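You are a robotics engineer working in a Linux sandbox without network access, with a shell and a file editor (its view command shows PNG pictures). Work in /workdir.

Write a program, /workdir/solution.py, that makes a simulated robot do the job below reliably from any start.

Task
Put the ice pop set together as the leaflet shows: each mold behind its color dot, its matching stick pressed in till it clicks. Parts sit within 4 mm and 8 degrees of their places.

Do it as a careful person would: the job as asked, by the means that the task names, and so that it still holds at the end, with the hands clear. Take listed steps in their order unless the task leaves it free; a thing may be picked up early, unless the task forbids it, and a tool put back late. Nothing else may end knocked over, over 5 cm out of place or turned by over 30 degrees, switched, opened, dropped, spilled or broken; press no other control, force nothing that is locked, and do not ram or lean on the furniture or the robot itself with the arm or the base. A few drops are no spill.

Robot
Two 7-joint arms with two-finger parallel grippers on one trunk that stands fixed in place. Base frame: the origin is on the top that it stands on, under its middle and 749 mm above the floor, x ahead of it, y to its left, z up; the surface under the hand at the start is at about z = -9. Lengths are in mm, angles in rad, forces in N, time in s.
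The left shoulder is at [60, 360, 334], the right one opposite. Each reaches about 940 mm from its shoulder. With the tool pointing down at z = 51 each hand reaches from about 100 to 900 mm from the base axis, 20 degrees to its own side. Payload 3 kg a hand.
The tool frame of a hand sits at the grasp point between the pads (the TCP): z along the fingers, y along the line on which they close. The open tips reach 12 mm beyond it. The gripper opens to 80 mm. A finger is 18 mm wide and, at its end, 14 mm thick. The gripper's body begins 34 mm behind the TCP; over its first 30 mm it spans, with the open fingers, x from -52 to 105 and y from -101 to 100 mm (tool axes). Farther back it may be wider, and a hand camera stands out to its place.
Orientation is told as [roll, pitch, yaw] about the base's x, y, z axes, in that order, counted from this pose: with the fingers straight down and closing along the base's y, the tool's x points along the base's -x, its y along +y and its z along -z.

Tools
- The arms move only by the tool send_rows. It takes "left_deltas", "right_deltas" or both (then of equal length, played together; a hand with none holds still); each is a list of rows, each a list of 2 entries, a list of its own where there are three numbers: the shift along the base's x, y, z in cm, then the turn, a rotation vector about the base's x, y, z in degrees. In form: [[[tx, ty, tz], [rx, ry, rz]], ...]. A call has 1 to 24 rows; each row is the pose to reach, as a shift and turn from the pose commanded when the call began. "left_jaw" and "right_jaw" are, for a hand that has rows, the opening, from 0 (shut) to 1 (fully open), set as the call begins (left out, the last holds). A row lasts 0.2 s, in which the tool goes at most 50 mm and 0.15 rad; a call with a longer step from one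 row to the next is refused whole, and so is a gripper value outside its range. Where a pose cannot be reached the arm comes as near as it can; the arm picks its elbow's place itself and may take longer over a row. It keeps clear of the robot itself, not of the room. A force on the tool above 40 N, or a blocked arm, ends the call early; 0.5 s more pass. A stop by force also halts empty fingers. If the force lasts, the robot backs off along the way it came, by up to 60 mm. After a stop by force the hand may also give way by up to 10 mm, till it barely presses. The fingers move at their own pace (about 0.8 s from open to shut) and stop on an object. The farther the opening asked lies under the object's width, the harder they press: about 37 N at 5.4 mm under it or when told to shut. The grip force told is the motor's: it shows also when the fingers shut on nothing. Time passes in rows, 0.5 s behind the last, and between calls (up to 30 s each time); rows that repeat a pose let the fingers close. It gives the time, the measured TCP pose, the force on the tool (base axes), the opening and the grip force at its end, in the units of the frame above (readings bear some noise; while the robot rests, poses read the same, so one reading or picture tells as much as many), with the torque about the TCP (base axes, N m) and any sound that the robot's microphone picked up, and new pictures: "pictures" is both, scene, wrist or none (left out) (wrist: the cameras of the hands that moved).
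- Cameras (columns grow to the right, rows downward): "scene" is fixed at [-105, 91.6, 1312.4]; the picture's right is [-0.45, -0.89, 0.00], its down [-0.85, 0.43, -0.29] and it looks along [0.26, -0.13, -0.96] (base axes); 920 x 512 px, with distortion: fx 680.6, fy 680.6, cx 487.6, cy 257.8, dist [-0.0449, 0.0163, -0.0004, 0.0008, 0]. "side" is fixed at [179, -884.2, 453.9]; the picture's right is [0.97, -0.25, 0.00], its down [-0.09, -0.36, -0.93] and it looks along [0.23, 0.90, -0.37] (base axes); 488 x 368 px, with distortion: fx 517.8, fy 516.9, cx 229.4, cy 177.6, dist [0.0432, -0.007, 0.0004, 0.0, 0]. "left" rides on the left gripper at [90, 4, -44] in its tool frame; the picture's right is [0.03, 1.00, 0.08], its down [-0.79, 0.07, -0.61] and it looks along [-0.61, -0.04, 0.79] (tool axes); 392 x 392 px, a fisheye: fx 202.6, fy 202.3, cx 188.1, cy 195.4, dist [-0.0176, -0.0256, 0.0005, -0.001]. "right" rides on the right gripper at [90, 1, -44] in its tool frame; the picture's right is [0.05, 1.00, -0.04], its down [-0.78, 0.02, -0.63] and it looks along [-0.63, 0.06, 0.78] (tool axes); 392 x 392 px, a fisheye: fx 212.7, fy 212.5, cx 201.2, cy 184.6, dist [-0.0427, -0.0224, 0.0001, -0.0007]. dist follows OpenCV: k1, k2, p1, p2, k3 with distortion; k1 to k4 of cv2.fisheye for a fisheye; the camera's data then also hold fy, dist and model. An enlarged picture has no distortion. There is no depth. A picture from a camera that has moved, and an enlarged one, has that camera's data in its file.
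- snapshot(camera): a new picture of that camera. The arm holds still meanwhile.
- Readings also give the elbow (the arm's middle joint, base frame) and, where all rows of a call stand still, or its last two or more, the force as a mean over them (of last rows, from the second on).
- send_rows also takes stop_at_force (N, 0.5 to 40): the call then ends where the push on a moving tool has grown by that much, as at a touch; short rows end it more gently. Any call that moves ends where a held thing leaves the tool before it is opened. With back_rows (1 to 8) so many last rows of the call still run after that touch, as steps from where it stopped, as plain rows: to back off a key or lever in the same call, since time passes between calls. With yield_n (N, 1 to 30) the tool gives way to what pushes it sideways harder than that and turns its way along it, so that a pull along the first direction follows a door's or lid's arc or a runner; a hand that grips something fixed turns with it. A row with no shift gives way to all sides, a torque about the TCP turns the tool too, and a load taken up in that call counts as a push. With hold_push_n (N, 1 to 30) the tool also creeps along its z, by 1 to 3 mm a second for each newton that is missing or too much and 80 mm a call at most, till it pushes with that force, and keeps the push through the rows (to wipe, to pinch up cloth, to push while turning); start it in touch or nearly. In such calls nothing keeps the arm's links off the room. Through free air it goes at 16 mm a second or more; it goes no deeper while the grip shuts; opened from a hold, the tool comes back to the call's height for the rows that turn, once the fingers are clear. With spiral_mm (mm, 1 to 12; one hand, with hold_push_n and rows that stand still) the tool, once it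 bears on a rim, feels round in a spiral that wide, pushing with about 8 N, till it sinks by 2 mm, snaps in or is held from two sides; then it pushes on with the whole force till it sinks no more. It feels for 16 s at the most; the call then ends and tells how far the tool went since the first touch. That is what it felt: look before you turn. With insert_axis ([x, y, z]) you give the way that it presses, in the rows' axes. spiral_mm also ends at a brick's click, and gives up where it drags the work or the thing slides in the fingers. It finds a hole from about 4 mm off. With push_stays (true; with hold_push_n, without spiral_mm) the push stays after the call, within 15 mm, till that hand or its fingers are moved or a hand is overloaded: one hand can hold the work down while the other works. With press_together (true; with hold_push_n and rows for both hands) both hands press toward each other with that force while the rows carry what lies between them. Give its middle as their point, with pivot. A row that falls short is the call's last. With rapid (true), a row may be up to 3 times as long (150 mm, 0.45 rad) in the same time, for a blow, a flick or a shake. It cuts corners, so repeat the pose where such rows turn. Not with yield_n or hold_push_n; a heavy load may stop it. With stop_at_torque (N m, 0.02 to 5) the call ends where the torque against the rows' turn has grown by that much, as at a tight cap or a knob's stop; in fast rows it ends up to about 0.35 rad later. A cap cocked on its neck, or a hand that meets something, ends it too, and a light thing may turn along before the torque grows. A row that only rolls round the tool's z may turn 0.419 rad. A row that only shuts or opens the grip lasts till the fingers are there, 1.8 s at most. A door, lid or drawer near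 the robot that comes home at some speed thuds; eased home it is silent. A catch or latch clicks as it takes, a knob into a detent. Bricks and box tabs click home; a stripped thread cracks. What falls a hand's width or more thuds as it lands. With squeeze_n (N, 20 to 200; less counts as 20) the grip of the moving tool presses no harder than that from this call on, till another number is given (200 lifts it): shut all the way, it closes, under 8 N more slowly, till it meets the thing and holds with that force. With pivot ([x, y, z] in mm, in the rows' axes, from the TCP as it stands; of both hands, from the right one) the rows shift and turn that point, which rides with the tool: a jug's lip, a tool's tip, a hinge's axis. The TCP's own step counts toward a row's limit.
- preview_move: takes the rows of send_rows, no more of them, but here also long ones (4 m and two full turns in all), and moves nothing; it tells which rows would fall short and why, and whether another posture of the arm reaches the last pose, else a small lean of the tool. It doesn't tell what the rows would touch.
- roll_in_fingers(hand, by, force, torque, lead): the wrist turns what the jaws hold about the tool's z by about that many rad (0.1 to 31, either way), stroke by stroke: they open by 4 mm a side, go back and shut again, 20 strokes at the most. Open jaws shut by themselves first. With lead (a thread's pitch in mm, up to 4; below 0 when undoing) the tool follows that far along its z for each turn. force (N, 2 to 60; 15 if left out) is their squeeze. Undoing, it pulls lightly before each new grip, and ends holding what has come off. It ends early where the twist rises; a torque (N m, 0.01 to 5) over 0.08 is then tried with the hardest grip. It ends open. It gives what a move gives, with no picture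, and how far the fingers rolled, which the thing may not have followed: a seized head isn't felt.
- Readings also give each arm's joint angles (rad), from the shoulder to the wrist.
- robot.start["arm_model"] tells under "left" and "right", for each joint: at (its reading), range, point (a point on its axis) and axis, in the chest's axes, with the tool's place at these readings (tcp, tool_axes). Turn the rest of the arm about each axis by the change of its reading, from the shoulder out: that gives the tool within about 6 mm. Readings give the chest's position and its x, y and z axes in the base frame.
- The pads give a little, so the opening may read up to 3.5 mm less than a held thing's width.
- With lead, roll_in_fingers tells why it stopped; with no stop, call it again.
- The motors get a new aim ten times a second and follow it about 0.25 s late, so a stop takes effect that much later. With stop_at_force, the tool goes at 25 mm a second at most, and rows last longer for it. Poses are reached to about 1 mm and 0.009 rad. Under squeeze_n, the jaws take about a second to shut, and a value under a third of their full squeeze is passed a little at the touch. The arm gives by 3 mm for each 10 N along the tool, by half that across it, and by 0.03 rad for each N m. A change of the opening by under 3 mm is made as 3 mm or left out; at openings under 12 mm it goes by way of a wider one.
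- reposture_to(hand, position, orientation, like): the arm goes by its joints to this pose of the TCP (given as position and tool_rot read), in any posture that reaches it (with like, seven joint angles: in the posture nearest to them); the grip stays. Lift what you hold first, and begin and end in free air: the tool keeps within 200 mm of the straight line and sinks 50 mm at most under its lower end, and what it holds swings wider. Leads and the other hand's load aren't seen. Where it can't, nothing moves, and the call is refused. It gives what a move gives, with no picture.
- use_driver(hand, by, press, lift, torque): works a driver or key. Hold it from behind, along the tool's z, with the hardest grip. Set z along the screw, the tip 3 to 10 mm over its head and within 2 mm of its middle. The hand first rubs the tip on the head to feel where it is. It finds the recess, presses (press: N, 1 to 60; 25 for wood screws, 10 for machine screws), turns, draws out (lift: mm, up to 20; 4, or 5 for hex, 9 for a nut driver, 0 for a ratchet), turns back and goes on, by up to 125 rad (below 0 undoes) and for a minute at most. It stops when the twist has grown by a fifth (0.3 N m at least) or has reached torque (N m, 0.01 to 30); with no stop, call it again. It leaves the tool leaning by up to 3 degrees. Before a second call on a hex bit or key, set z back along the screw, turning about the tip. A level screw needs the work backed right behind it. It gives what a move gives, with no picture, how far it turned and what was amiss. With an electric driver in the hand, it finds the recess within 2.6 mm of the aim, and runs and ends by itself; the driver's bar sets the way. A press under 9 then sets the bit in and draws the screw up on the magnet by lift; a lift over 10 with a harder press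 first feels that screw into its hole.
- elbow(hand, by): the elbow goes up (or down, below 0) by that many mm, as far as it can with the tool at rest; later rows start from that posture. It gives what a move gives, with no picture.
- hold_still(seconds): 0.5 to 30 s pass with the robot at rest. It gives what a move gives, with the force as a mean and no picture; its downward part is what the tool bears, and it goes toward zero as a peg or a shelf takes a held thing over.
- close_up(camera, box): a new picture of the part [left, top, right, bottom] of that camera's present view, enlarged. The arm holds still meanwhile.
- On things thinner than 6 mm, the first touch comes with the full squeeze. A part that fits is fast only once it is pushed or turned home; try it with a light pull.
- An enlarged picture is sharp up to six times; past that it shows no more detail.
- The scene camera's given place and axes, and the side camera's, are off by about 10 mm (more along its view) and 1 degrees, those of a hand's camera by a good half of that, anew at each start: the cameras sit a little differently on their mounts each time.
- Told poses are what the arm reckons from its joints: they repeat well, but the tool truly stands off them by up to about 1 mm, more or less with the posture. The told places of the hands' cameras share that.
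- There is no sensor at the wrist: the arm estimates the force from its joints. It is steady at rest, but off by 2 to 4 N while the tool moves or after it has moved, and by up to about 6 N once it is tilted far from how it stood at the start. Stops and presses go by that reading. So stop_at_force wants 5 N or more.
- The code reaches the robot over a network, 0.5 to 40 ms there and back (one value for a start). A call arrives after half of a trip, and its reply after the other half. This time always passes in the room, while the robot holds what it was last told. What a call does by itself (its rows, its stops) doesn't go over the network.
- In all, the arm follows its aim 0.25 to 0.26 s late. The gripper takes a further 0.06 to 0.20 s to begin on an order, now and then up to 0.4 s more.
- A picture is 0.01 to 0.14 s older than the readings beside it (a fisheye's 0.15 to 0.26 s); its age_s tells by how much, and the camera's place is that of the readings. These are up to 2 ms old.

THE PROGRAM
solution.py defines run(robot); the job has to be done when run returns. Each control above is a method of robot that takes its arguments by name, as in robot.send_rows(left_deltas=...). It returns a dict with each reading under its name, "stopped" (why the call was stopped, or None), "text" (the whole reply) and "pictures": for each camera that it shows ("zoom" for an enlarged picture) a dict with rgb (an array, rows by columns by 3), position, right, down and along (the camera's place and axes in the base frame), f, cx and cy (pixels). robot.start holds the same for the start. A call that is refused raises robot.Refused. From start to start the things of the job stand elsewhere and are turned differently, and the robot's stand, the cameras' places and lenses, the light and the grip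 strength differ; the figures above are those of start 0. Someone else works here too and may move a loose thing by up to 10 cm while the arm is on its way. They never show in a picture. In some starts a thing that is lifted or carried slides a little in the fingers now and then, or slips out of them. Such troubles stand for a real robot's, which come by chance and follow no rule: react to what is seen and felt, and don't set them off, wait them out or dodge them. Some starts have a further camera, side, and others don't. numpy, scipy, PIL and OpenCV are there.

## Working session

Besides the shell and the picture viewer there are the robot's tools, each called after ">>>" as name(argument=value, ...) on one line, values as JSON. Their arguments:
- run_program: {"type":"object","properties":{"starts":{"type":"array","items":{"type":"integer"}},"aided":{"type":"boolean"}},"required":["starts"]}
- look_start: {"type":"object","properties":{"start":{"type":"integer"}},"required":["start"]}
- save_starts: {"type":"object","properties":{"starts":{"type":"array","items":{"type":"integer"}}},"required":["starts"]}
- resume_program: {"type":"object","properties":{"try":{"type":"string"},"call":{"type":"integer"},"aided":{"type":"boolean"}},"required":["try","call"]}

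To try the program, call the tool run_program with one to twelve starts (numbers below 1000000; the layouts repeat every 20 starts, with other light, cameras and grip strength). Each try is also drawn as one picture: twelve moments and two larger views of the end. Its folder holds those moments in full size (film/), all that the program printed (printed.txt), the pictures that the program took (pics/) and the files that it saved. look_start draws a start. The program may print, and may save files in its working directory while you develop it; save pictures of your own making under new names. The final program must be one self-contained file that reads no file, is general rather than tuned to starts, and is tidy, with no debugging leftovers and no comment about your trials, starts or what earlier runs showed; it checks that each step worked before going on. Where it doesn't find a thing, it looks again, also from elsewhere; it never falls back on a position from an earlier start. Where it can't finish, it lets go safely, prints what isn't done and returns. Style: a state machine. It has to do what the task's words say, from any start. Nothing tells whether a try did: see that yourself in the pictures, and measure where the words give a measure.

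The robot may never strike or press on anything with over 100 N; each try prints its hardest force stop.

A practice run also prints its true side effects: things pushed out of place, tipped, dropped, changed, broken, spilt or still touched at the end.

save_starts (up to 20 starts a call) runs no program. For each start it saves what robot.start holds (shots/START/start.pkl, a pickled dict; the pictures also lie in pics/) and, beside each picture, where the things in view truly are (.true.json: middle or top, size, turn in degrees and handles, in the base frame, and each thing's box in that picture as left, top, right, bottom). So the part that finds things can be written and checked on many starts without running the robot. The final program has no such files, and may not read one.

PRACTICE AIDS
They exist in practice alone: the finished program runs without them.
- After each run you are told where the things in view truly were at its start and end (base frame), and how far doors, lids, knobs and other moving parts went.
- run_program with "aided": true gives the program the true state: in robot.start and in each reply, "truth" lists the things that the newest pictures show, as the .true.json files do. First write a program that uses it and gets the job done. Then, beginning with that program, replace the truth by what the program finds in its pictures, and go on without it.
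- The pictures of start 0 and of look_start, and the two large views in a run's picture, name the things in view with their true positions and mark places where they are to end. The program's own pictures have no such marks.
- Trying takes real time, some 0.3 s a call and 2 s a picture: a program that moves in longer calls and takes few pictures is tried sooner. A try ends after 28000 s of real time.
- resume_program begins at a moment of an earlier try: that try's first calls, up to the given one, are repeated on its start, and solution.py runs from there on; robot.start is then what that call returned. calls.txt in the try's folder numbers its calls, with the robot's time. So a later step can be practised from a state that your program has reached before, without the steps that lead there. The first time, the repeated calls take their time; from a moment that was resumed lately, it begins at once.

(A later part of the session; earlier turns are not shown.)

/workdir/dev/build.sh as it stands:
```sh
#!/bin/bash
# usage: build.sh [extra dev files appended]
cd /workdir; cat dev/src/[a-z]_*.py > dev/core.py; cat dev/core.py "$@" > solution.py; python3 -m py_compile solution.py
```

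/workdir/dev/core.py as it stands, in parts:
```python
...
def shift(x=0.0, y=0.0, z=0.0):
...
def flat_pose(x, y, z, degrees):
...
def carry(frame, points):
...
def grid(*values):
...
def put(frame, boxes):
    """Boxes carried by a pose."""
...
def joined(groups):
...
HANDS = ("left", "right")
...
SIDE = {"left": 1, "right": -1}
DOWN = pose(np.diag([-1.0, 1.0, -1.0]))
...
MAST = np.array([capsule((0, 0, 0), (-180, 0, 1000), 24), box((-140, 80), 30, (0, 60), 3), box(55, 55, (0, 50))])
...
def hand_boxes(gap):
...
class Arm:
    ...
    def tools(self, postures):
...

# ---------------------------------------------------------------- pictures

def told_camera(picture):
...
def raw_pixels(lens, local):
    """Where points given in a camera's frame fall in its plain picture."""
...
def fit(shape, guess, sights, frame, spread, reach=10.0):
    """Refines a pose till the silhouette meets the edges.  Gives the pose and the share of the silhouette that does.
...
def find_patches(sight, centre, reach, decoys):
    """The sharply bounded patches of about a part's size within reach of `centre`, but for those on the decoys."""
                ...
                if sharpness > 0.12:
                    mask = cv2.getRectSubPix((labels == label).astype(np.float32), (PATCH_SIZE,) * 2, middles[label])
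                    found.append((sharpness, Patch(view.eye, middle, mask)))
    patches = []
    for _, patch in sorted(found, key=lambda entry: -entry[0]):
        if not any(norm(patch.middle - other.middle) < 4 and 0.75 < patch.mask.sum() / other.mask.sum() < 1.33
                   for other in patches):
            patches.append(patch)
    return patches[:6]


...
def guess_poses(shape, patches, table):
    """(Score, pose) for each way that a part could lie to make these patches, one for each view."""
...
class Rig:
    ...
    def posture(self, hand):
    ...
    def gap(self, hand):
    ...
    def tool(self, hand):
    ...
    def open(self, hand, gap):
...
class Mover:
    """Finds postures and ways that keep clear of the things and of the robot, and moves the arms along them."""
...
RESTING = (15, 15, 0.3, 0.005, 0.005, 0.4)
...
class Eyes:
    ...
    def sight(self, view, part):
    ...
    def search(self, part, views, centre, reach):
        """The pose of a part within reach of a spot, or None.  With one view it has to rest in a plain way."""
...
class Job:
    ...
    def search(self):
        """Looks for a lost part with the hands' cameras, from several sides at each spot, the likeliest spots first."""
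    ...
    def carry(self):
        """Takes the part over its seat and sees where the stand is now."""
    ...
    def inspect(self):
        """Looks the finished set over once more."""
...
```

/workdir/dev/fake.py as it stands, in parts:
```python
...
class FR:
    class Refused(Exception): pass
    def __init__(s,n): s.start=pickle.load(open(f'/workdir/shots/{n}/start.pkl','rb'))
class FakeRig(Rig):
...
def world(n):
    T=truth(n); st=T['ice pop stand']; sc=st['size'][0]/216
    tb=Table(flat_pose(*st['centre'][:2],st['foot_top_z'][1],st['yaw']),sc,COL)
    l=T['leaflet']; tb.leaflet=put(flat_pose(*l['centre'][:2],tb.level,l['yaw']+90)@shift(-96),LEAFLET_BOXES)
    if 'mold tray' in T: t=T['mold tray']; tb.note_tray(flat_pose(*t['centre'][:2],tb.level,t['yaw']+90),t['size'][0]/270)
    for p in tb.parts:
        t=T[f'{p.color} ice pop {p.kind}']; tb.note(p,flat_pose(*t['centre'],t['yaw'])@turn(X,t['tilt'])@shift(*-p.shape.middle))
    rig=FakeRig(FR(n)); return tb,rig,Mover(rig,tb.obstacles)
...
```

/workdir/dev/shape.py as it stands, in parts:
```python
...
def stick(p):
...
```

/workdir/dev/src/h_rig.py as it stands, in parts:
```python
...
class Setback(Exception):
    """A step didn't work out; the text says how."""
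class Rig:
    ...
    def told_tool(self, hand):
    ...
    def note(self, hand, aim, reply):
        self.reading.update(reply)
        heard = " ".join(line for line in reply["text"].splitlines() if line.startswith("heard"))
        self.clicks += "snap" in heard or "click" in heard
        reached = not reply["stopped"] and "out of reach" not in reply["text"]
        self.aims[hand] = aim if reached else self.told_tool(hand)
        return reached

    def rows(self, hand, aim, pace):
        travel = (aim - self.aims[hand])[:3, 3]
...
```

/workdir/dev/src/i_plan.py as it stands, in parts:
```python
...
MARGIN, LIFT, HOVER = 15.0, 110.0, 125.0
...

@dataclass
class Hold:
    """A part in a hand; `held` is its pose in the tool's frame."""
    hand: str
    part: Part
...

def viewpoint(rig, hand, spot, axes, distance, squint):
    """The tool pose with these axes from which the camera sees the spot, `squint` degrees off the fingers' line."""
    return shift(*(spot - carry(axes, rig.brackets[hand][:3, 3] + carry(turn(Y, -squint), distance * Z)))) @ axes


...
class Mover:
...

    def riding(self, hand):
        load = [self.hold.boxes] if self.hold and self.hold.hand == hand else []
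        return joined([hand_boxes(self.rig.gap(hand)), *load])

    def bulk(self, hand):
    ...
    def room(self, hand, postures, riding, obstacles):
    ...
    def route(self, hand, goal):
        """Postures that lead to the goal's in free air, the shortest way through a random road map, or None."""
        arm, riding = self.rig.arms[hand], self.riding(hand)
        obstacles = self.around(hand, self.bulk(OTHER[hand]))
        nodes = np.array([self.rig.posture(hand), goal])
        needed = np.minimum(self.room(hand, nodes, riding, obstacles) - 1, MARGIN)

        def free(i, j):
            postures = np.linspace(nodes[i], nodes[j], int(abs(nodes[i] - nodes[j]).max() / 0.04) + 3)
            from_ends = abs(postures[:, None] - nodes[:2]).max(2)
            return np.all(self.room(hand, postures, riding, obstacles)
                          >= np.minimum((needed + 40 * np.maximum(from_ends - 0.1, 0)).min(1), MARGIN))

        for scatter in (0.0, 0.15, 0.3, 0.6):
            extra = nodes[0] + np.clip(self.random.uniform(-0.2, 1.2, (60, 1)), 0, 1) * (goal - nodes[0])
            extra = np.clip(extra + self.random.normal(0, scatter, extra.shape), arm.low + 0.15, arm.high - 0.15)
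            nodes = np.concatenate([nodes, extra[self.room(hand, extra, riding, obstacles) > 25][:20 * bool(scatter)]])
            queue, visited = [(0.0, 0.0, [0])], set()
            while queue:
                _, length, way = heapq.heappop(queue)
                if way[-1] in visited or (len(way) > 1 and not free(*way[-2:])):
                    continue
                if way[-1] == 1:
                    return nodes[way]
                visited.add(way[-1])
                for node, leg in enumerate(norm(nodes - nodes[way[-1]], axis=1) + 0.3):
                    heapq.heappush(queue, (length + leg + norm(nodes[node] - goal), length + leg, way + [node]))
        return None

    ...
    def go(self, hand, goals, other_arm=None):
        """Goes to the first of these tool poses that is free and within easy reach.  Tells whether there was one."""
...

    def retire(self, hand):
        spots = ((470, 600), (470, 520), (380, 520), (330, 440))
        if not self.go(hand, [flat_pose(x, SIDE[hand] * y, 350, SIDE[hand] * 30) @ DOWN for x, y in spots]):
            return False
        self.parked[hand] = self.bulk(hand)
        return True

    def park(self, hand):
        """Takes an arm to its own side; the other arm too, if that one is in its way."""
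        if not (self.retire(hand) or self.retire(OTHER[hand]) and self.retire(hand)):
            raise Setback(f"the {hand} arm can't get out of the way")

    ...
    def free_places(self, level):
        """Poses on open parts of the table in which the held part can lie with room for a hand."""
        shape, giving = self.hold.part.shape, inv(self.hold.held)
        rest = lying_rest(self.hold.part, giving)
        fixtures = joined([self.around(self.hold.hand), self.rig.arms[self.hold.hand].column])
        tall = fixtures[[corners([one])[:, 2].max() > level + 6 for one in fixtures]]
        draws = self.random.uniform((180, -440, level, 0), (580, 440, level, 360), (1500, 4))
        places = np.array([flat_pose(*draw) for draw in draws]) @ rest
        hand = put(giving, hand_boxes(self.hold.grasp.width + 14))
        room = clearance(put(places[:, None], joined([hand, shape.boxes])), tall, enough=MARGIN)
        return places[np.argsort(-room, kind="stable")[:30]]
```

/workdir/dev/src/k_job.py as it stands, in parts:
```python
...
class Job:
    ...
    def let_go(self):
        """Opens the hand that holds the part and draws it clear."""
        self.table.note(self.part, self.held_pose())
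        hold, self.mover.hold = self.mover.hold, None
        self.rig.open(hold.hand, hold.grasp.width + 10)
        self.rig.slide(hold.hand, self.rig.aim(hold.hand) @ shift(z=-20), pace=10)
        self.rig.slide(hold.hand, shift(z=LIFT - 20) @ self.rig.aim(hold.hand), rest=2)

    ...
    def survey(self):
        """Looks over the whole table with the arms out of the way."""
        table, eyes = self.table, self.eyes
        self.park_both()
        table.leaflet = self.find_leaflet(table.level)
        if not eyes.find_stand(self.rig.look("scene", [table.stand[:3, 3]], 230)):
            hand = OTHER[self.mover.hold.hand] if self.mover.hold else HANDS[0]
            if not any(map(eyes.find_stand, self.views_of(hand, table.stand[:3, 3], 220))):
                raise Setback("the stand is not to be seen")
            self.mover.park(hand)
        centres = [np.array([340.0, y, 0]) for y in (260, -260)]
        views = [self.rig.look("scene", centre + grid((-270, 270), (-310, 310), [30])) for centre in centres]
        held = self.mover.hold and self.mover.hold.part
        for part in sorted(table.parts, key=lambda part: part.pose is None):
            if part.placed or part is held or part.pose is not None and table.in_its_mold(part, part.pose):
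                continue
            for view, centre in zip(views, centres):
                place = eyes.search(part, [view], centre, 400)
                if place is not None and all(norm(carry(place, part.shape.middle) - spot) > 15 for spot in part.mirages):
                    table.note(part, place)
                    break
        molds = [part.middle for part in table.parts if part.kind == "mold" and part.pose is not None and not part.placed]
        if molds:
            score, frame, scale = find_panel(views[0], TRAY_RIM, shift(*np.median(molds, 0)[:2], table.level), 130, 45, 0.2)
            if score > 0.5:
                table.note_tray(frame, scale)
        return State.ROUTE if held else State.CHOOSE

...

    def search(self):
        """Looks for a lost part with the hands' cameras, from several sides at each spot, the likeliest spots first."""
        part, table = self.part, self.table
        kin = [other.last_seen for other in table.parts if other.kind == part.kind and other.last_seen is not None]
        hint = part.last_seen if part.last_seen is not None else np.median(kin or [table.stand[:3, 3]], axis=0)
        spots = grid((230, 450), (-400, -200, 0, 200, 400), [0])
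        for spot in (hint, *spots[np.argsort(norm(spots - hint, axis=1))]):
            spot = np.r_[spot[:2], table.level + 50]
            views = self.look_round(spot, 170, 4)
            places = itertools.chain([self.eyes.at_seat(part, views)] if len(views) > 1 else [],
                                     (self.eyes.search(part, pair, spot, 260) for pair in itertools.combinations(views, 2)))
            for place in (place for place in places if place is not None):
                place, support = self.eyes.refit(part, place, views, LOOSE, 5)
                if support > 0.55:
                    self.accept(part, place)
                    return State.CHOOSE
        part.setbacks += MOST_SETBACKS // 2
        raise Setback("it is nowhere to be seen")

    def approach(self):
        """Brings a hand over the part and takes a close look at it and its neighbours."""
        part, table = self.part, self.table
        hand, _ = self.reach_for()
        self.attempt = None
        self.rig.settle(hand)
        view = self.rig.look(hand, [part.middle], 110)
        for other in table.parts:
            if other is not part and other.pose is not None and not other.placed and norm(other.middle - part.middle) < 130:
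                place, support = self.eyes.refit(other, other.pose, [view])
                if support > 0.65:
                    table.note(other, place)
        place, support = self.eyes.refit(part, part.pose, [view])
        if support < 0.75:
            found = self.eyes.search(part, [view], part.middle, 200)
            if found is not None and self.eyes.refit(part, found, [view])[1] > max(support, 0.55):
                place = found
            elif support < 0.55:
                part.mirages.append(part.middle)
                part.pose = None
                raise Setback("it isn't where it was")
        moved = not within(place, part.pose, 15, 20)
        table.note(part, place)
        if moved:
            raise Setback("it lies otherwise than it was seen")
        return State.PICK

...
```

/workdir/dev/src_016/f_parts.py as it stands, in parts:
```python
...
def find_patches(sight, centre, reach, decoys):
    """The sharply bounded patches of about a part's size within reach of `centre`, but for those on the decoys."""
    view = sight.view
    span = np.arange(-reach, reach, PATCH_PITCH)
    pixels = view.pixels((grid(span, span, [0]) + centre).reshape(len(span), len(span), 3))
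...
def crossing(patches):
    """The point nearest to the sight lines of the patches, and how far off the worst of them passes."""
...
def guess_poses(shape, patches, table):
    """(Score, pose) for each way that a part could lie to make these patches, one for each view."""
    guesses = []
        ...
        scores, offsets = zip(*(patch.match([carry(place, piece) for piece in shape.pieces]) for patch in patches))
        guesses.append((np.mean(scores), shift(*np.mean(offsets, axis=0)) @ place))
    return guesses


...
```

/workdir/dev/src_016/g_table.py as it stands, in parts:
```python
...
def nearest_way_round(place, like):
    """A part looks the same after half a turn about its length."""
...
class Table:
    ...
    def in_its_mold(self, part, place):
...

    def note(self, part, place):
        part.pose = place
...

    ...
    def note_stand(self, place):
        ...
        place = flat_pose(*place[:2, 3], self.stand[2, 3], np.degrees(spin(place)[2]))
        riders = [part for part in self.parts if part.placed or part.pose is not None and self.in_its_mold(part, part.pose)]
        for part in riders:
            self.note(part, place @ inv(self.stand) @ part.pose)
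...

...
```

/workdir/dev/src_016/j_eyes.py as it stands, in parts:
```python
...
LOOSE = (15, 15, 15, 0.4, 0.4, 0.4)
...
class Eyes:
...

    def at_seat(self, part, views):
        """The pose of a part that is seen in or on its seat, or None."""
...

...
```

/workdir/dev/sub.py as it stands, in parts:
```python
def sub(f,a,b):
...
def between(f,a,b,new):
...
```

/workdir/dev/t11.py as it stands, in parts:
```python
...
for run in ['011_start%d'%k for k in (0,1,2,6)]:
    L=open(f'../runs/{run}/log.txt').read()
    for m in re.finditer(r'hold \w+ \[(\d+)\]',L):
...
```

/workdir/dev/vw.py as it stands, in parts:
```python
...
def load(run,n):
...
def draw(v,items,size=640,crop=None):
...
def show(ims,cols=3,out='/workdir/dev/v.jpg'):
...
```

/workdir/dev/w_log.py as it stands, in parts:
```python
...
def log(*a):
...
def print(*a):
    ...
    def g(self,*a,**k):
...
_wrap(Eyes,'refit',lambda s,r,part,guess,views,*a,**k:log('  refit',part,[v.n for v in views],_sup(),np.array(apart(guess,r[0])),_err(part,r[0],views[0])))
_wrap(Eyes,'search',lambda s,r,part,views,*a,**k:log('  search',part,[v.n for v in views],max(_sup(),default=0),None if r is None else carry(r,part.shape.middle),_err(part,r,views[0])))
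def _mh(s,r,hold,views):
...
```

```bash
cd /workdir/dev && cat > t15.py <<'E'
from vw import *
import re,inspect,glob,os
src=inspect.getsource(find_patches).replace('return patches[:6]','return patches,found'); exec(src)
rows=[]
for run in sorted(map(os.path.basename,glob.glob('../runs/01[67]_*'))):
    L=open(f'../runs/{run}/log.txt').read()
    n=int(re.search(r'search \w+ mold \[(\d+)\]',L).group(1))
    for k,c in enumerate(((340,260),(340,-260))):
        v,tb,e=load(run,n+k)
        for p in tb.parts:
            s=e.sight(v,p); t=v.d['truth'].get(f'{p.color} ice pop {p.kind}'); t2=v.d['truth'].get(f'{p.color} ice pop mold')
            P,F=find_patches(s,np.r_[c,tb.level+15],400,joined([tb.leaflet,s.alike]))
            sh={id(b):a for a,b in F}
            for i,q in enumerate(P):
                G=sorted(guess_poses(p.shape,[q],tb.level),key=lambda x:-x[0])
                if G[0][0]<0.45: continue
                best=max(((g[0],*fit(p.shape,g[1],[s],shift(*carry(g[1],p.shape.middle)),RESTING,6)) for g in G[:3]),key=lambda x:x[0]+x[2])
                m=carry(best[1],p.shape.middle); err=norm(m-t['centre']) if t else 999
                tw=v.d['truth'].get(f'{p.color} ice pop '+('mold' if p.kind=='stick' else 'stick')); 
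                rows.append((run,str(p),k,i,sh[id(q)],best[0],best[2],err,norm((m-tw['centre'])[:2]) if tw else 999,m))
pickle.dump(rows,open('/tmp/cand.pkl','wb'))
E
time python3 t15.py; python3 - <<'E'
import pickle,numpy as np
np.set_printoptions(precision=0,suppress=True)
R=pickle.load(open('/tmp/cand.pkl','rb'))
T={}
for r in R:
    if r[7]<12 and (r[:2] not in T or r[5]+r[6]>T[r[:2]][5]+T[r[:2]][6]): T[r[:2]]=r
print(len(T),'true of',18*12)
f=lambda r:'%s %s v%d #%d sh %.2f ov %.2f su %.2f'%r[:7]+' err %.0f twin %.0f %s'%r[7:]
for r in sorted(T.values(),key=lambda r:r[5]+r[6])[:14]: print('T',f(r))
for r in sorted([r for r in R if r[7]>40 and r[8]>60],key=lambda r:-r[5]-r[6])[:16]: print('F',f(r))
for r in sorted([r for r in R if r[7]>40 and r[8]<60],key=lambda r:-r[5]-r[6])[:6]: print('W',f(r))
print({(r[0],r[1]) for r in R}-set(T))
E
```

```text
215 true of 216
T 016_start29 green mold v0 #0 sh 0.27 ov 0.75 su 0.51 err 2 twin 718 [348. 322.  10.]
T 016_start29 green stick v1 #0 sh 0.54 ov 0.70 su 0.69 err 1 twin 716 [ 208. -382.   59.]
T 016_start29 purple mold v0 #1 sh 0.31 ov 0.89 su 0.51 err 6 twin 569 [242. 325.  10.]
T 016_start25 green mold v0 #1 sh 0.16 ov 0.76 su 0.67 err 2 twin 684 [420. 455.  12.]
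T 017_start31 purple mold v0 #0 sh 0.35 ov 0.83 su 0.60 err 2 twin 650 [253. 283.   6.]
T 016_start24 purple mold v0 #0 sh 0.36 ov 0.88 su 0.59 err 2 twin 636 [275. 382.  10.]
T 017_start39 yellow mold v0 #0 sh 0.34 ov 0.81 su 0.68 err 2 twin 636 [401. 345.  14.]
T 016_start23 yellow stick v1 #0 sh 0.73 ov 0.78 su 0.72 err 1 twin 649 [ 226. -390.   60.]
T 017_start38 red stick v1 #0 sh 0.72 ov 0.78 su 0.71 err 2 twin 552 [ 401. -319.   61.]
T 017_start34 red mold v0 #7 sh 0.25 ov 0.85 su 0.67 err 2 twin 484 [258. 306.   5.]
T 016_start27 blue mold v0 #0 sh 0.42 ov 0.81 su 0.72 err 1 twin 649 [331. 386.  14.]
T 017_start32 purple mold v0 #0 sh 0.34 ov 0.89 su 0.65 err 3 twin 558 [241. 250.  12.]
T 016_start25 purple mold v0 #1 sh 0.31 ov 0.91 su 0.65 err 3 twin 539 [299. 443.  12.]
T 016_start21 orange stick v1 #0 sh 0.35 ov 0.81 su 0.75 err 1 twin 539 [ 282. -281.   56.]
F 017_start28 blue mold v0 #1 sh 0.16 ov 0.48 su 0.85 err 453 twin 415 [53.  9. 41.]
F 017_start55 red mold v0 #0 sh 0.50 ov 0.48 su 0.77 err 470 twin 683 [755. 211.  20.]
F 017_start37 blue stick v0 #6 sh 0.17 ov 0.51 su 0.73 err 440 twin 437 [43.  0. 59.]
F 017_start34 red mold v0 #5 sh 0.49 ov 0.64 su 0.56 err 492 twin 795 [696. 529.   5.]
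F 017_start30 orange mold v1 #1 sh 0.29 ov 0.65 su 0.55 err 1002 twin 481 [  52. -575.   19.]
F 017_start34 blue mold v0 #4 sh 0.26 ov 0.61 su 0.57 err 494 twin 828 [702. 488.   5.]
F 017_start34 red mold v0 #4 sh 0.50 ov 0.56 su 0.58 err 466 twin 683 [717. 385.  15.]
F 016_start23 yellow stick v1 #1 sh 0.21 ov 0.68 su 0.44 err 56 twin 676 [ 246. -421.   18.]
F 016_start29 orange mold v1 #4 sh 0.14 ov 0.51 su 0.58 err 732 twin 433 [ 615. -454.   21.]
F 017_start39 blue mold v0 #3 sh 0.20 ov 0.53 su 0.52 err 345 twin 829 [738. 333.  25.]
F 017_start39 orange stick v0 #0 sh 0.45 ov 0.48 su 0.56 err 698 twin 441 [685. 269.  66.]
F 017_start34 blue mold v0 #8 sh 0.17 ov 0.57 su 0.45 err 559 twin 945 [684. 617.  15.]
F 017_start34 blue mold v0 #5 sh 0.22 ov 0.63 su 0.38 err 534 twin 905 [690. 573.  15.]
F 017_start22 blue mold v1 #1 sh 0.12 ov 0.51 su 0.50 err 534 twin 483 [-62.  25.   8.]
F 016_start27 blue mold v0 #3 sh 0.13 ov 0.57 su 0.43 err 502 twin 437 [-30.  38.  25.]
F 016_start29 blue mold v0 #3 sh 0.17 ov 0.55 su 0.45 err 382 twin 989 [570. 567.  21.]
W 017_start39 red mold v1 #0 sh 0.74 ov 0.91 su 0.88 err 550 twin 1 [ 296. -300.   45.]
W 017_start39 green mold v1 #0 sh 0.54 ov 0.89 su 0.85 err 411 twin 1 [ 287. -227.   45.]
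W 017_start30 green mold v1 #0 sh 0.57 ov 0.92 su 0.79 err 538 twin 1 [ 327. -262.   39.]
W 017_start22 orange mold v1 #2 sh 0.33 ov 0.82 su 0.87 err 435 twin 1 [ 238. -220.   36.]
W 017_start37 yellow mold v1 #0 sh 0.65 ov 0.87 su 0.82 err 392 twin 1 [ 366. -213.   40.]
W 017_start22 red mold v1 #0 sh 0.90 ov 0.88 su 0.79 err 566 twin 2 [ 237. -286.   36.]
{('016_start21', 'purple mold')}
real	1m25.951s
user	1m22.397s
sys	0m2.376s
```

```bash
cd /workdir; grep "purple" runs/016_start21/log.txt | head -24 | cut -c1-150; grep -c "== SEARCH" runs/01[67]_*/log.txt | grep -v ":0"; python3 dev/vw.py 016_start21 13 14 raw
```

```text
  55.7   search purple mold [13] 0.25 None 
  55.7   search purple mold [14] 0.38 None 
  55.7   search purple stick [13] 0.24 None 
  55.7   search purple stick [14] 0.95 [ 291.1 -212.7   56.1] ERR [ 0.1 -0.7  1.1] tilt 0/0
  55.7 == SEARCH purple mold call 43
  78.6   refit purple mold [15, 16, 17, 18] [0.0] [0. 0.] ERR [ -62.4 -381.9   33.3] tilt 0/86
  78.6   search purple mold [15, 16] 0.58 [249.9 410.3  16. ] ERR [-1.1  1.3  8. ] tilt 80/86
  78.6   refit purple mold [15, 16, 17, 18] [0.55] [4.5 9.5] ERR [-0.7  1.   6.4] tilt 84/86
  78.6   search purple mold [15, 17] 0.69 [249.5 408.6  15.9] ERR [-1.5 -0.4  7.9] tilt 72/86
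  78.6   refit purple mold [15, 16, 17, 18] [0.79] [16.3 15.8] ERR [-0.6 -0.3  1.1] tilt 85/86
  78.6 == CHOOSE purple mold call 57
 100.5   refit purple mold [19] [0.97] [0.6 0.4] ERR [-0.   0.4  1.2] tilt 85/86
 307.1   refit purple mold [45] [0.72] [0.9 0.1] ERR [-0.6 -0.3  1.2] tilt 85/86
 395.7   plan purple mold cost 17.7 left z -22 w 43 open 56 tilt 40 lift 110 [-0.1  0.1  0.   2.6 -0.1  1.1 -0.1]
 478.3   plan purple mold cost 17.6 left z -22 w 43 open 56 tilt 40 lift 110 [-0.1  0.1 -0.   2.6 -0.1  1.1 -0.1]
 555.6   plan purple mold cost 17.6 left z -22 w 43 open 56 tilt 40 lift 110 [-0.1  0.1 -0.   2.6 -0.1  1.1 -0.1]
 555.6 == APPROACH purple mold call 338
 555.6   plan purple mold cost 17.6 left z -22 w 43 open 56 tilt 40 lift 110 [-0.1  0.1 -0.   2.6 -0.1  1.1 -0.1]
 585.2   refit purple mold [83] [0.99] [0.5 0.2] ERR [-0.7 -0.   1.3] tilt 85/86
 585.2 == PICK purple mold call 344
 585.2   plan purple mold cost 17.6 left z -22 w 43 open 56 tilt 40 lift 110 [-0.1  0.1 -0.   2.6 -0.1  1.1 -0.1]
 597.5   refit purple mold [84] [0.99] [0.6 0.1] ERR [-0.4 -0.4  1.4] tilt 85/86
 605.2 == ROUTE purple mold call 352
 605.2 == LAY_DOWN purple mold call 352
runs/016_start21/log.txt:1
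runs/017_start34/log.txt:1
runs/017_start36/log.txt:1
```

View /workdir/dev/v.jpg

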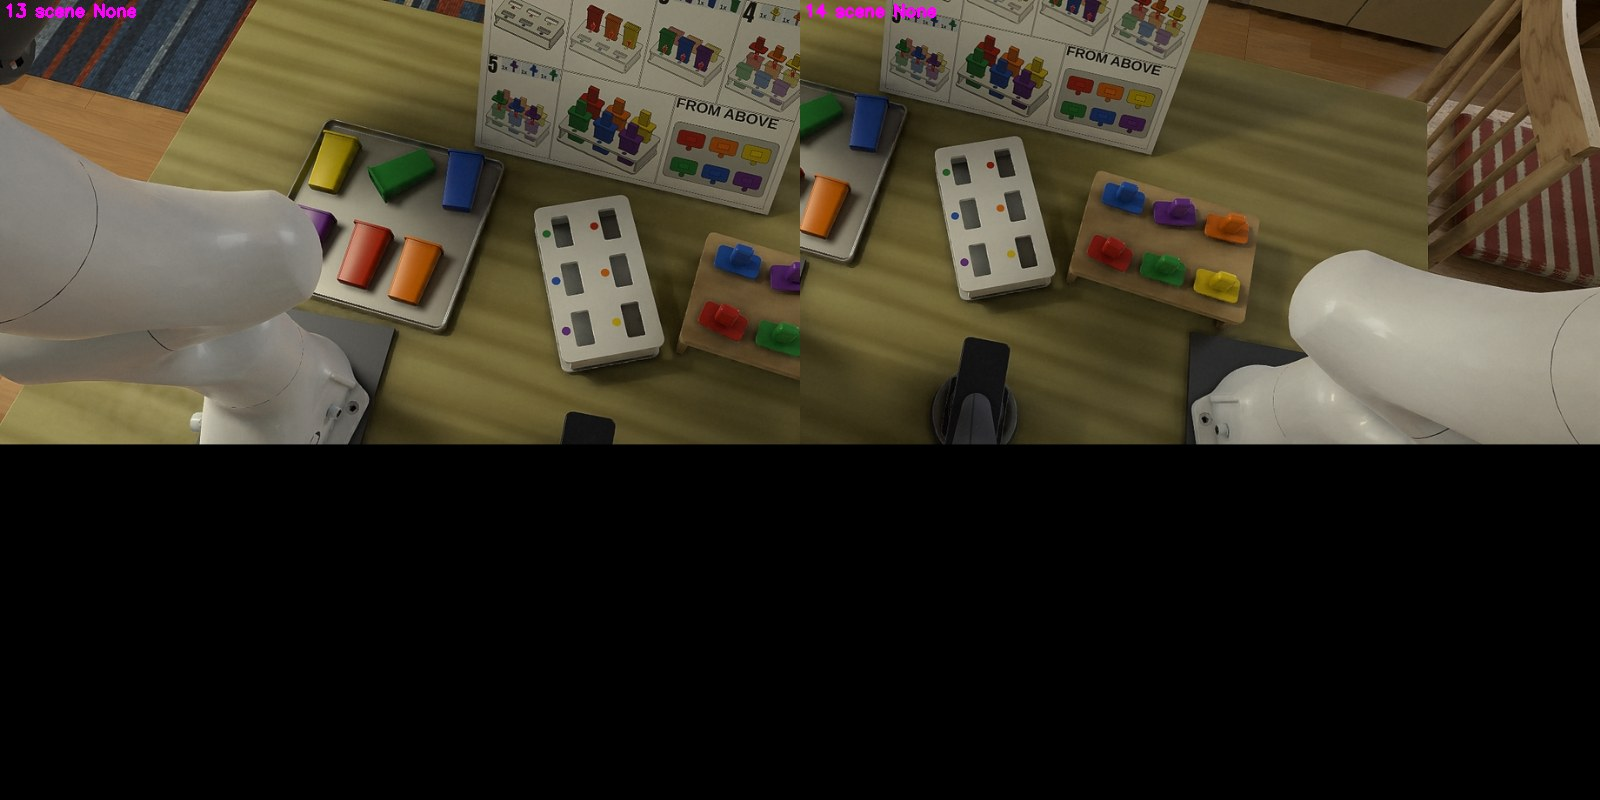

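```bash
cd /workdir; python3 - <<'E'
import sys; sys.path.insert(0,'dev')
from vw import *
show([draw(load('017_start36',n)[0],[],400) for n in (85,86,87,88,89,92)],3)
E
```

```text
(no output)
```

View /workdir/dev/v.jpg

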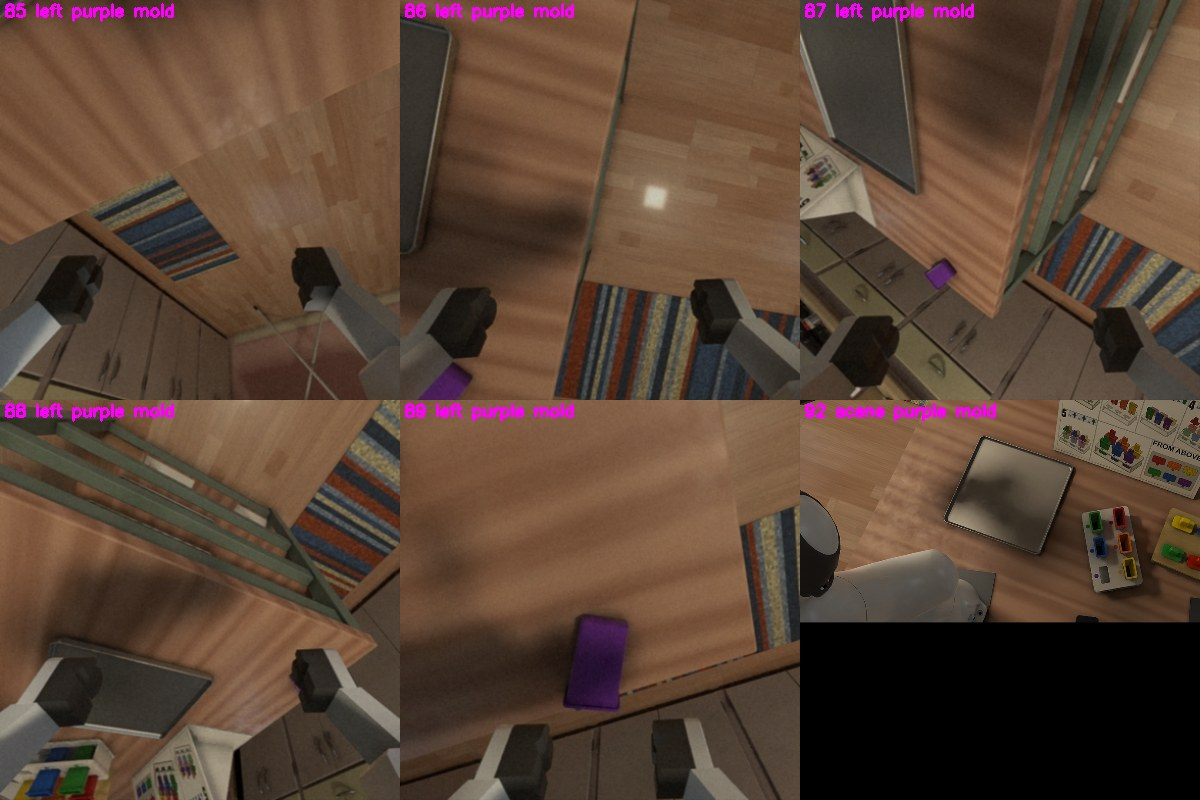

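```bash
cd /workdir; sed -n 218,222p runs/017_start36/log.txt | cut -c1-420; python3 - <<'E'
import cv2,numpy as np,pickle,sys
sys.path.insert(0,'dev')
from core import *
ims=[]
for n in range(20):
    s=pickle.load(open(f'shots/{n}/start.pkl','rb')); p=s['pictures']['scene']
    xs=np.arange(1000,-100,-5.); ys=np.arange(800,-800,-5.)
    P=grid(xs,ys,[-9]); px=raw_pixels(p,carry(inv(told_camera(p)),P)).reshape(len(xs),len(ys),2)
    im=cv2.remap(p['rgb'],px.astype('f4'),None,cv2.INTER_LINEAR)[...,::-1].copy()
    cv2.rectangle(im,((800-400)//5,(1000-600)//5),((800+400)//5,(1000-100)//5),(255,255,0),1); cv2.putText(im,str(n),(3,14),0,0.5,(255,0,255),1)
    ims.append(im)
cv2.imwrite('dev/v.jpg',np.vstack([np.hstack(ims[i:i+5]) for i in range(0,20,5)]))
E
```

```text
 526.6     send left [645.1 363.7 156.8] off [-3.9 -8.9 -5.1] gap 28.3 F [-0.2  1.   0.6] NOT REACHED stopped in row 2 (left hand): the held thing left the tool; the commanded pose is now the measured one ['heard: thud', 'stopped in row 2 (left hand): the held thing left the tool; the commanded pose is now the measured one']
 530.9   stand 78 True [] [256.1 -39.1  45.3] -163.1 ('TRUE', [256.0, -39.0], -163.0)
 530.9   search yellow stick [79] 0 None 
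 530.9   search yellow stick [80] 0.99 [ 335.1 -213.4   59.8] ERR [ 1.1 -0.4  0.8] tilt 0/0
 530.9   search orange stick [79] 0.34 None 
```

View /workdir/dev/v.jpg

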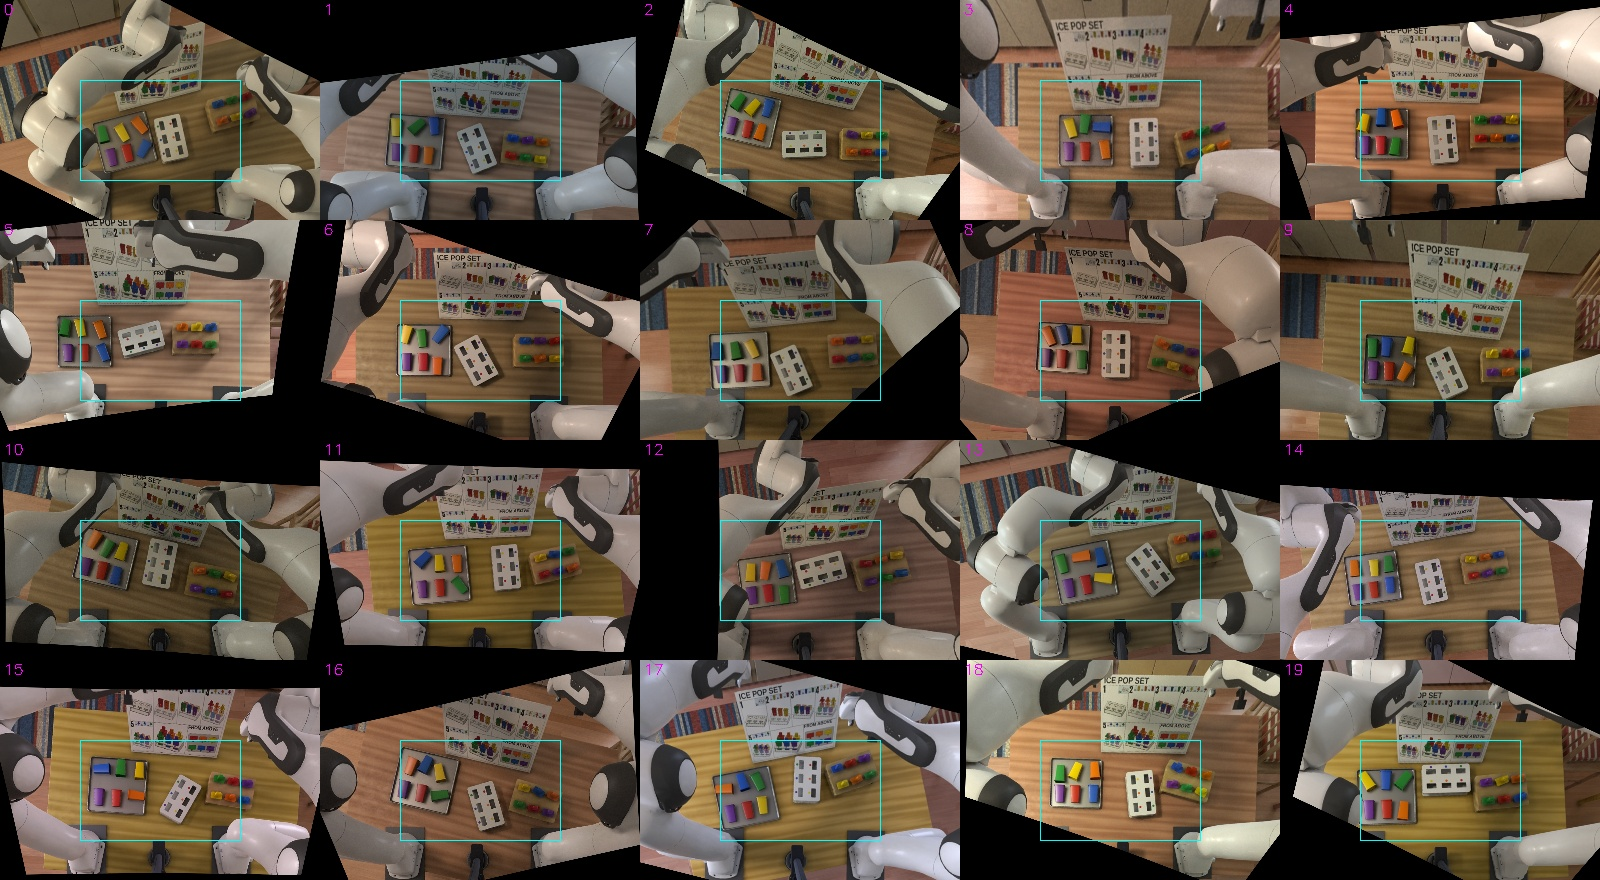

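```bash
cd /workdir/dev && python3 - <<'E'
from sub import *
sub('i_plan.py','''def viewpoint(rig''','''def outlying(poses):
    """Below 1 for poses over the middle of the table, where a part that slips out won't fall to the floor."""
    return norm((poses[..., :2, 3] - (330, 0)) / (280, 470), axis=-1)


def viewpoint(rig''')
between('i_plan.py','''        def free(i, j):''','''            extra = nodes[0] + np.clip''','''        farthest = max(1, *outlying(arm.tools(nodes))) if self.carries(hand) else np.inf

        def free(i, j, leeway):
            postures = np.linspace(nodes[i], nodes[j], int(abs(nodes[i] - nodes[j]).max() / 0.04) + 3)
            from_ends = abs(postures[:, None] - nodes[:2]).max(2)
            margins = np.minimum((needed + 40 * np.maximum(from_ends - 0.1, 0)).min(1), MARGIN)
            return (outlying(arm.tools(postures)).max() < farthest + leeway
                    and np.all(self.room(hand, postures, riding, obstacles) >= margins))

        for scatter, leeway in ((0.0, 0.05), (0.15, 0.05), (0.3, 0.05), (0.3, 0.25), (0.6, np.inf)):
''')
sub('i_plan.py','not free(*way[-2:]))','not free(*way[-2:], leeway))')
sub('i_plan.py','''    def riding(self, hand):
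        load = [self.hold.boxes] if self.hold and self.hold.hand == hand else []
''','''    def carries(self, hand):
        return self.hold is not None and self.hold.hand == hand

    def riding(self, hand):
        load = [self.hold.boxes] if self.carries(hand) else []
''')
between('i_plan.py','''    def retire(self, hand):''','''    def park(self''','''    def retire(self, hand):
        spots = CARRYING_SPOTS if self.carries(hand) else PARKING_SPOTS
        if not self.go(hand, [flat_pose(x, SIDE[hand] * y, z, SIDE[hand] * 30) @ DOWN for x, y, z in spots]):
            return False
        if not self.carries(hand):
            self.parked[hand] = self.bulk(hand)
        return True

''')
sub('i_plan.py','''

@dataclass
class Hold:''','''PARKING_SPOTS = ((470, 600, 350), (470, 520, 350), (380, 520, 350), (330, 440, 350))
CARRYING_SPOTS = ((370, 380, 220), (370, 330, 260), (330, 400, 300))


@dataclass
class Hold:''')
sub('i_plan.py','''        hand = put(giving, hand_boxes(self.hold.grasp.width + 14))''','''        places = places[outlying(places) < 1.05]
        hand = put(giving, hand_boxes(self.hold.grasp.width + 14))''')
sub('h_rig.py','''        self.aims[hand] = aim if reached else self.told_tool(hand)
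''','''        self.aims[hand] = aim if reached else self.told_tool(hand)
        if "left the tool" in reply["text"]:
            raise Setback("it left the fingers")
''')
sub('k_job.py','''        hold = self.mover.hold
        for hand in sorted(HANDS, key=lambda hand: bool(hold and hold.hand == hand)):''','''        hold = self.mover.hold
        for hand in sorted(HANDS, key=self.mover.carries):''')
sub('f_parts.py','''    return patches[:6]''','''    return patches''')
sub('f_parts.py','''"""The sharply bounded patches of about a part's size within reach of `centre`, but for those on the decoys."""''','''"""The patches of about a part's size within reach of `centre`, the sharpest first, but for those on the decoys."""''')
sub('f_parts.py','''    """(Score, pose) for each way that a part could lie to make these patches, one for each view."""''','''    """(Score, pose) for each way that a part could lie to make these patches, one for each view.  Its usual way scores higher."""''')
sub('f_parts.py','''        guesses.append((np.mean(scores), shift(*np.mean(offsets, axis=0)) @ place))''','''        guesses.append((np.mean(scores) * (1.0 if rest is shape.rests[0] else 0.88), shift(*np.mean(offsets, axis=0)) @ place))''')
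between('j_eyes.py','''    def search(self''','''    def at_seat''','''    def search(self, part, views, centre, reach, mirages=()):
        """The pose of a part within reach of a spot, or None, and its score.  With one view it has to rest in a plain way."""
        sights = [self.sight(view, part) for view in views]
        centre = np.r_[centre[:2], self.table.level + 15]
        decoys = joined([self.table.leaflet, MAST, sights[0].alike, *(put(place, part.shape.boxes) for place in mirages)])
        sets = itertools.product(*(find_patches(sight, centre, reach, decoys)[:16 // len(views)] for sight in sights))
        guesses = [guess for patches in sets if len(patches) == 1 or crossing(patches)[1] < 12
                   for guess in guess_poses(part.shape, patches, self.table.level)]
        spread, slack, weight = (RESTING, 6, 2 / 3) if len(views) == 1 else (LOOSE, 10, 1 / 3)
        best = None, 0.62
        for overlap, guess in sorted(guesses, key=lambda guess: -guess[0])[:8 * len(views)]:
            place, support = fit(part.shape, guess, sights, shift(*carry(guess, part.shape.middle)), spread, slack)
            score = weight * overlap + (1 - weight) * support
            if score > best[1]:
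                best = nearest_way_round(place, part.pose), score
        return best

''')
between('k_job.py','''        held = self.mover.hold and self.mover.hold.part
''','''        molds = [part.middle''','''
        def find(part):
            return max((eyes.search(part, [view], centre, 400, part.mirages) for view, centre in zip(views, centres)),
                       key=lambda found: found[1])

        # The surest go first, so that a patch of color is not taken for both a mold and its stick.
        held = self.mover.hold and self.mover.hold.part
        for part in sorted((part for part in table.parts if not (part is held or table.in_stand(part))),
                           key=lambda part: -find(part)[1]):
            place, _ = find(part)
            if place is not None:
                table.note(part, place)
''')
sub('g_table.py','''    def note(self, part, place):''','''    def in_stand(self, part):
        return part.placed or part.pose is not None and self.in_its_mold(part, part.pose)

    def note(self, part, place):''')
sub('g_table.py','''        riders = [part for part in self.parts if part.placed or part.pose is not None and self.in_its_mold(part, part.pose)]
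        for part in riders:''','''        for part in list(filter(self.in_stand, self.parts)):''')
sub('k_job.py','''(self.eyes.search(part, pair, spot, 260) for pair''','''(self.eyes.search(part, pair, spot, 260)[0] for pair''')
sub('k_job.py','''found = self.eyes.search(part, [view], part.middle, 200)''','''found, _ = self.eyes.search(part, [view], part.middle, 200)''')
sub('k_job.py','''part.mirages.append(part.middle)
                part.pose = None''','''part.mirages.append(part.pose)
                part.pose = None''')
E
./build.sh dev/w_log.py; sed -i 's/max(_sup(),default=0),None if r is None else carry(r,part.shape.middle),_err(part,r,views\[0\]))/max(_sup(),default=0),round(r[1],2),carry(r[0],part.shape.middle),_err(part,r[0],views[0])) if r[0] is not None else log("  search",part,[v.n for v in views],max(_sup(),default=0),None)/' w_log.py; grep -n "Eyes,'search'" w_log.py; sed -n 1,20p src/i_plan.py
```

```text
60:_wrap(Eyes,'search',lambda s,r,part,views,*a,**k:log('  search',part,[v.n for v in views],max(_sup(),default=0),round(r[1],2),carry(r[0],part.shape.middle),_err(part,r[0],views[0])) if r[0] is not None else log("  search",part,[v.n for v in views],max(_sup(),default=0),None))
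# ---------------------------------------------------------------- planning and making moves

MARGIN, LIFT, HOVER = 15.0, 110.0, 125.0
LIFT_COSTS = {LIFT: 0.0, 63.0: 3.0}
ARM_GAP = 21.0  # what the robot keeps between its two arms
STEEP = -0.6  # at the table, the upward part of a tool's z is below this
HANDOVER, DETOUR = 3.0, 10.0  # the costs of changing hands, and of laying a part down to grasp it anew
PARKING_SPOTS = ((470, 600, 350), (470, 520, 350), (380, 520, 350), (330, 440, 350))
CARRYING_SPOTS = ((370, 380, 220), (370, 330, 260), (330, 400, 300))


@dataclass
class Hold:
    """A part in a hand; `held` is its pose in the tool's frame."""
    hand: str
    part: Part
    grasp: Grasp
    held: np.ndarray

    @property
```

```bash
cd /workdir && cat > dev/w_drop.py <<'E'

CAP=26; _P=0.11; _MAXD=4
def _drop(rig,hand):
    j=_G['job']; _G['drops']=_G.get('drops',0)+1; log('DROP',j.part,rig.tool(hand)[:3,3])
    z=[[[0,0,0],[0,0,0]]]
    rig.robot.send_rows(**{hand+'_deltas':z*2,hand+'_jaw':min(1,(rig.gap(hand)+24)/80)})
    rig.reading.update(rig.robot.send_rows(**{hand+'_deltas':z*2,hand+'_jaw':0.0}))
    raise Setback('it left the fingers (injected)')
def _rng():
    if 'rng' not in _G: _G['rng']=np.random.default_rng(int(abs(_G['job'].rig.lenses['scene']['position'][0])*1000))
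    return _G['rng']
_adv=Mover.advance
def _advance(self,hand,tool,posture,halvings=3):
    if self.carries(hand) and _G.get('drops',0)<_MAXD and _rng().random()<_P*(1.8 if self.hold.part.kind=='stick' else 0.8):
        q=self.rig.posture(hand); q=q+_rng().uniform(0.1,1)*(posture-q)
        _adv(self,hand,self.rig.arms[hand].tools(q[None])[0],q,0); _drop(self.rig,hand)
    _adv(self,hand,tool,posture,halvings)
Mover.advance=_advance
E
dev/build.sh dev/w_log.py dev/w_drop.py
```

```text
(no output)
```

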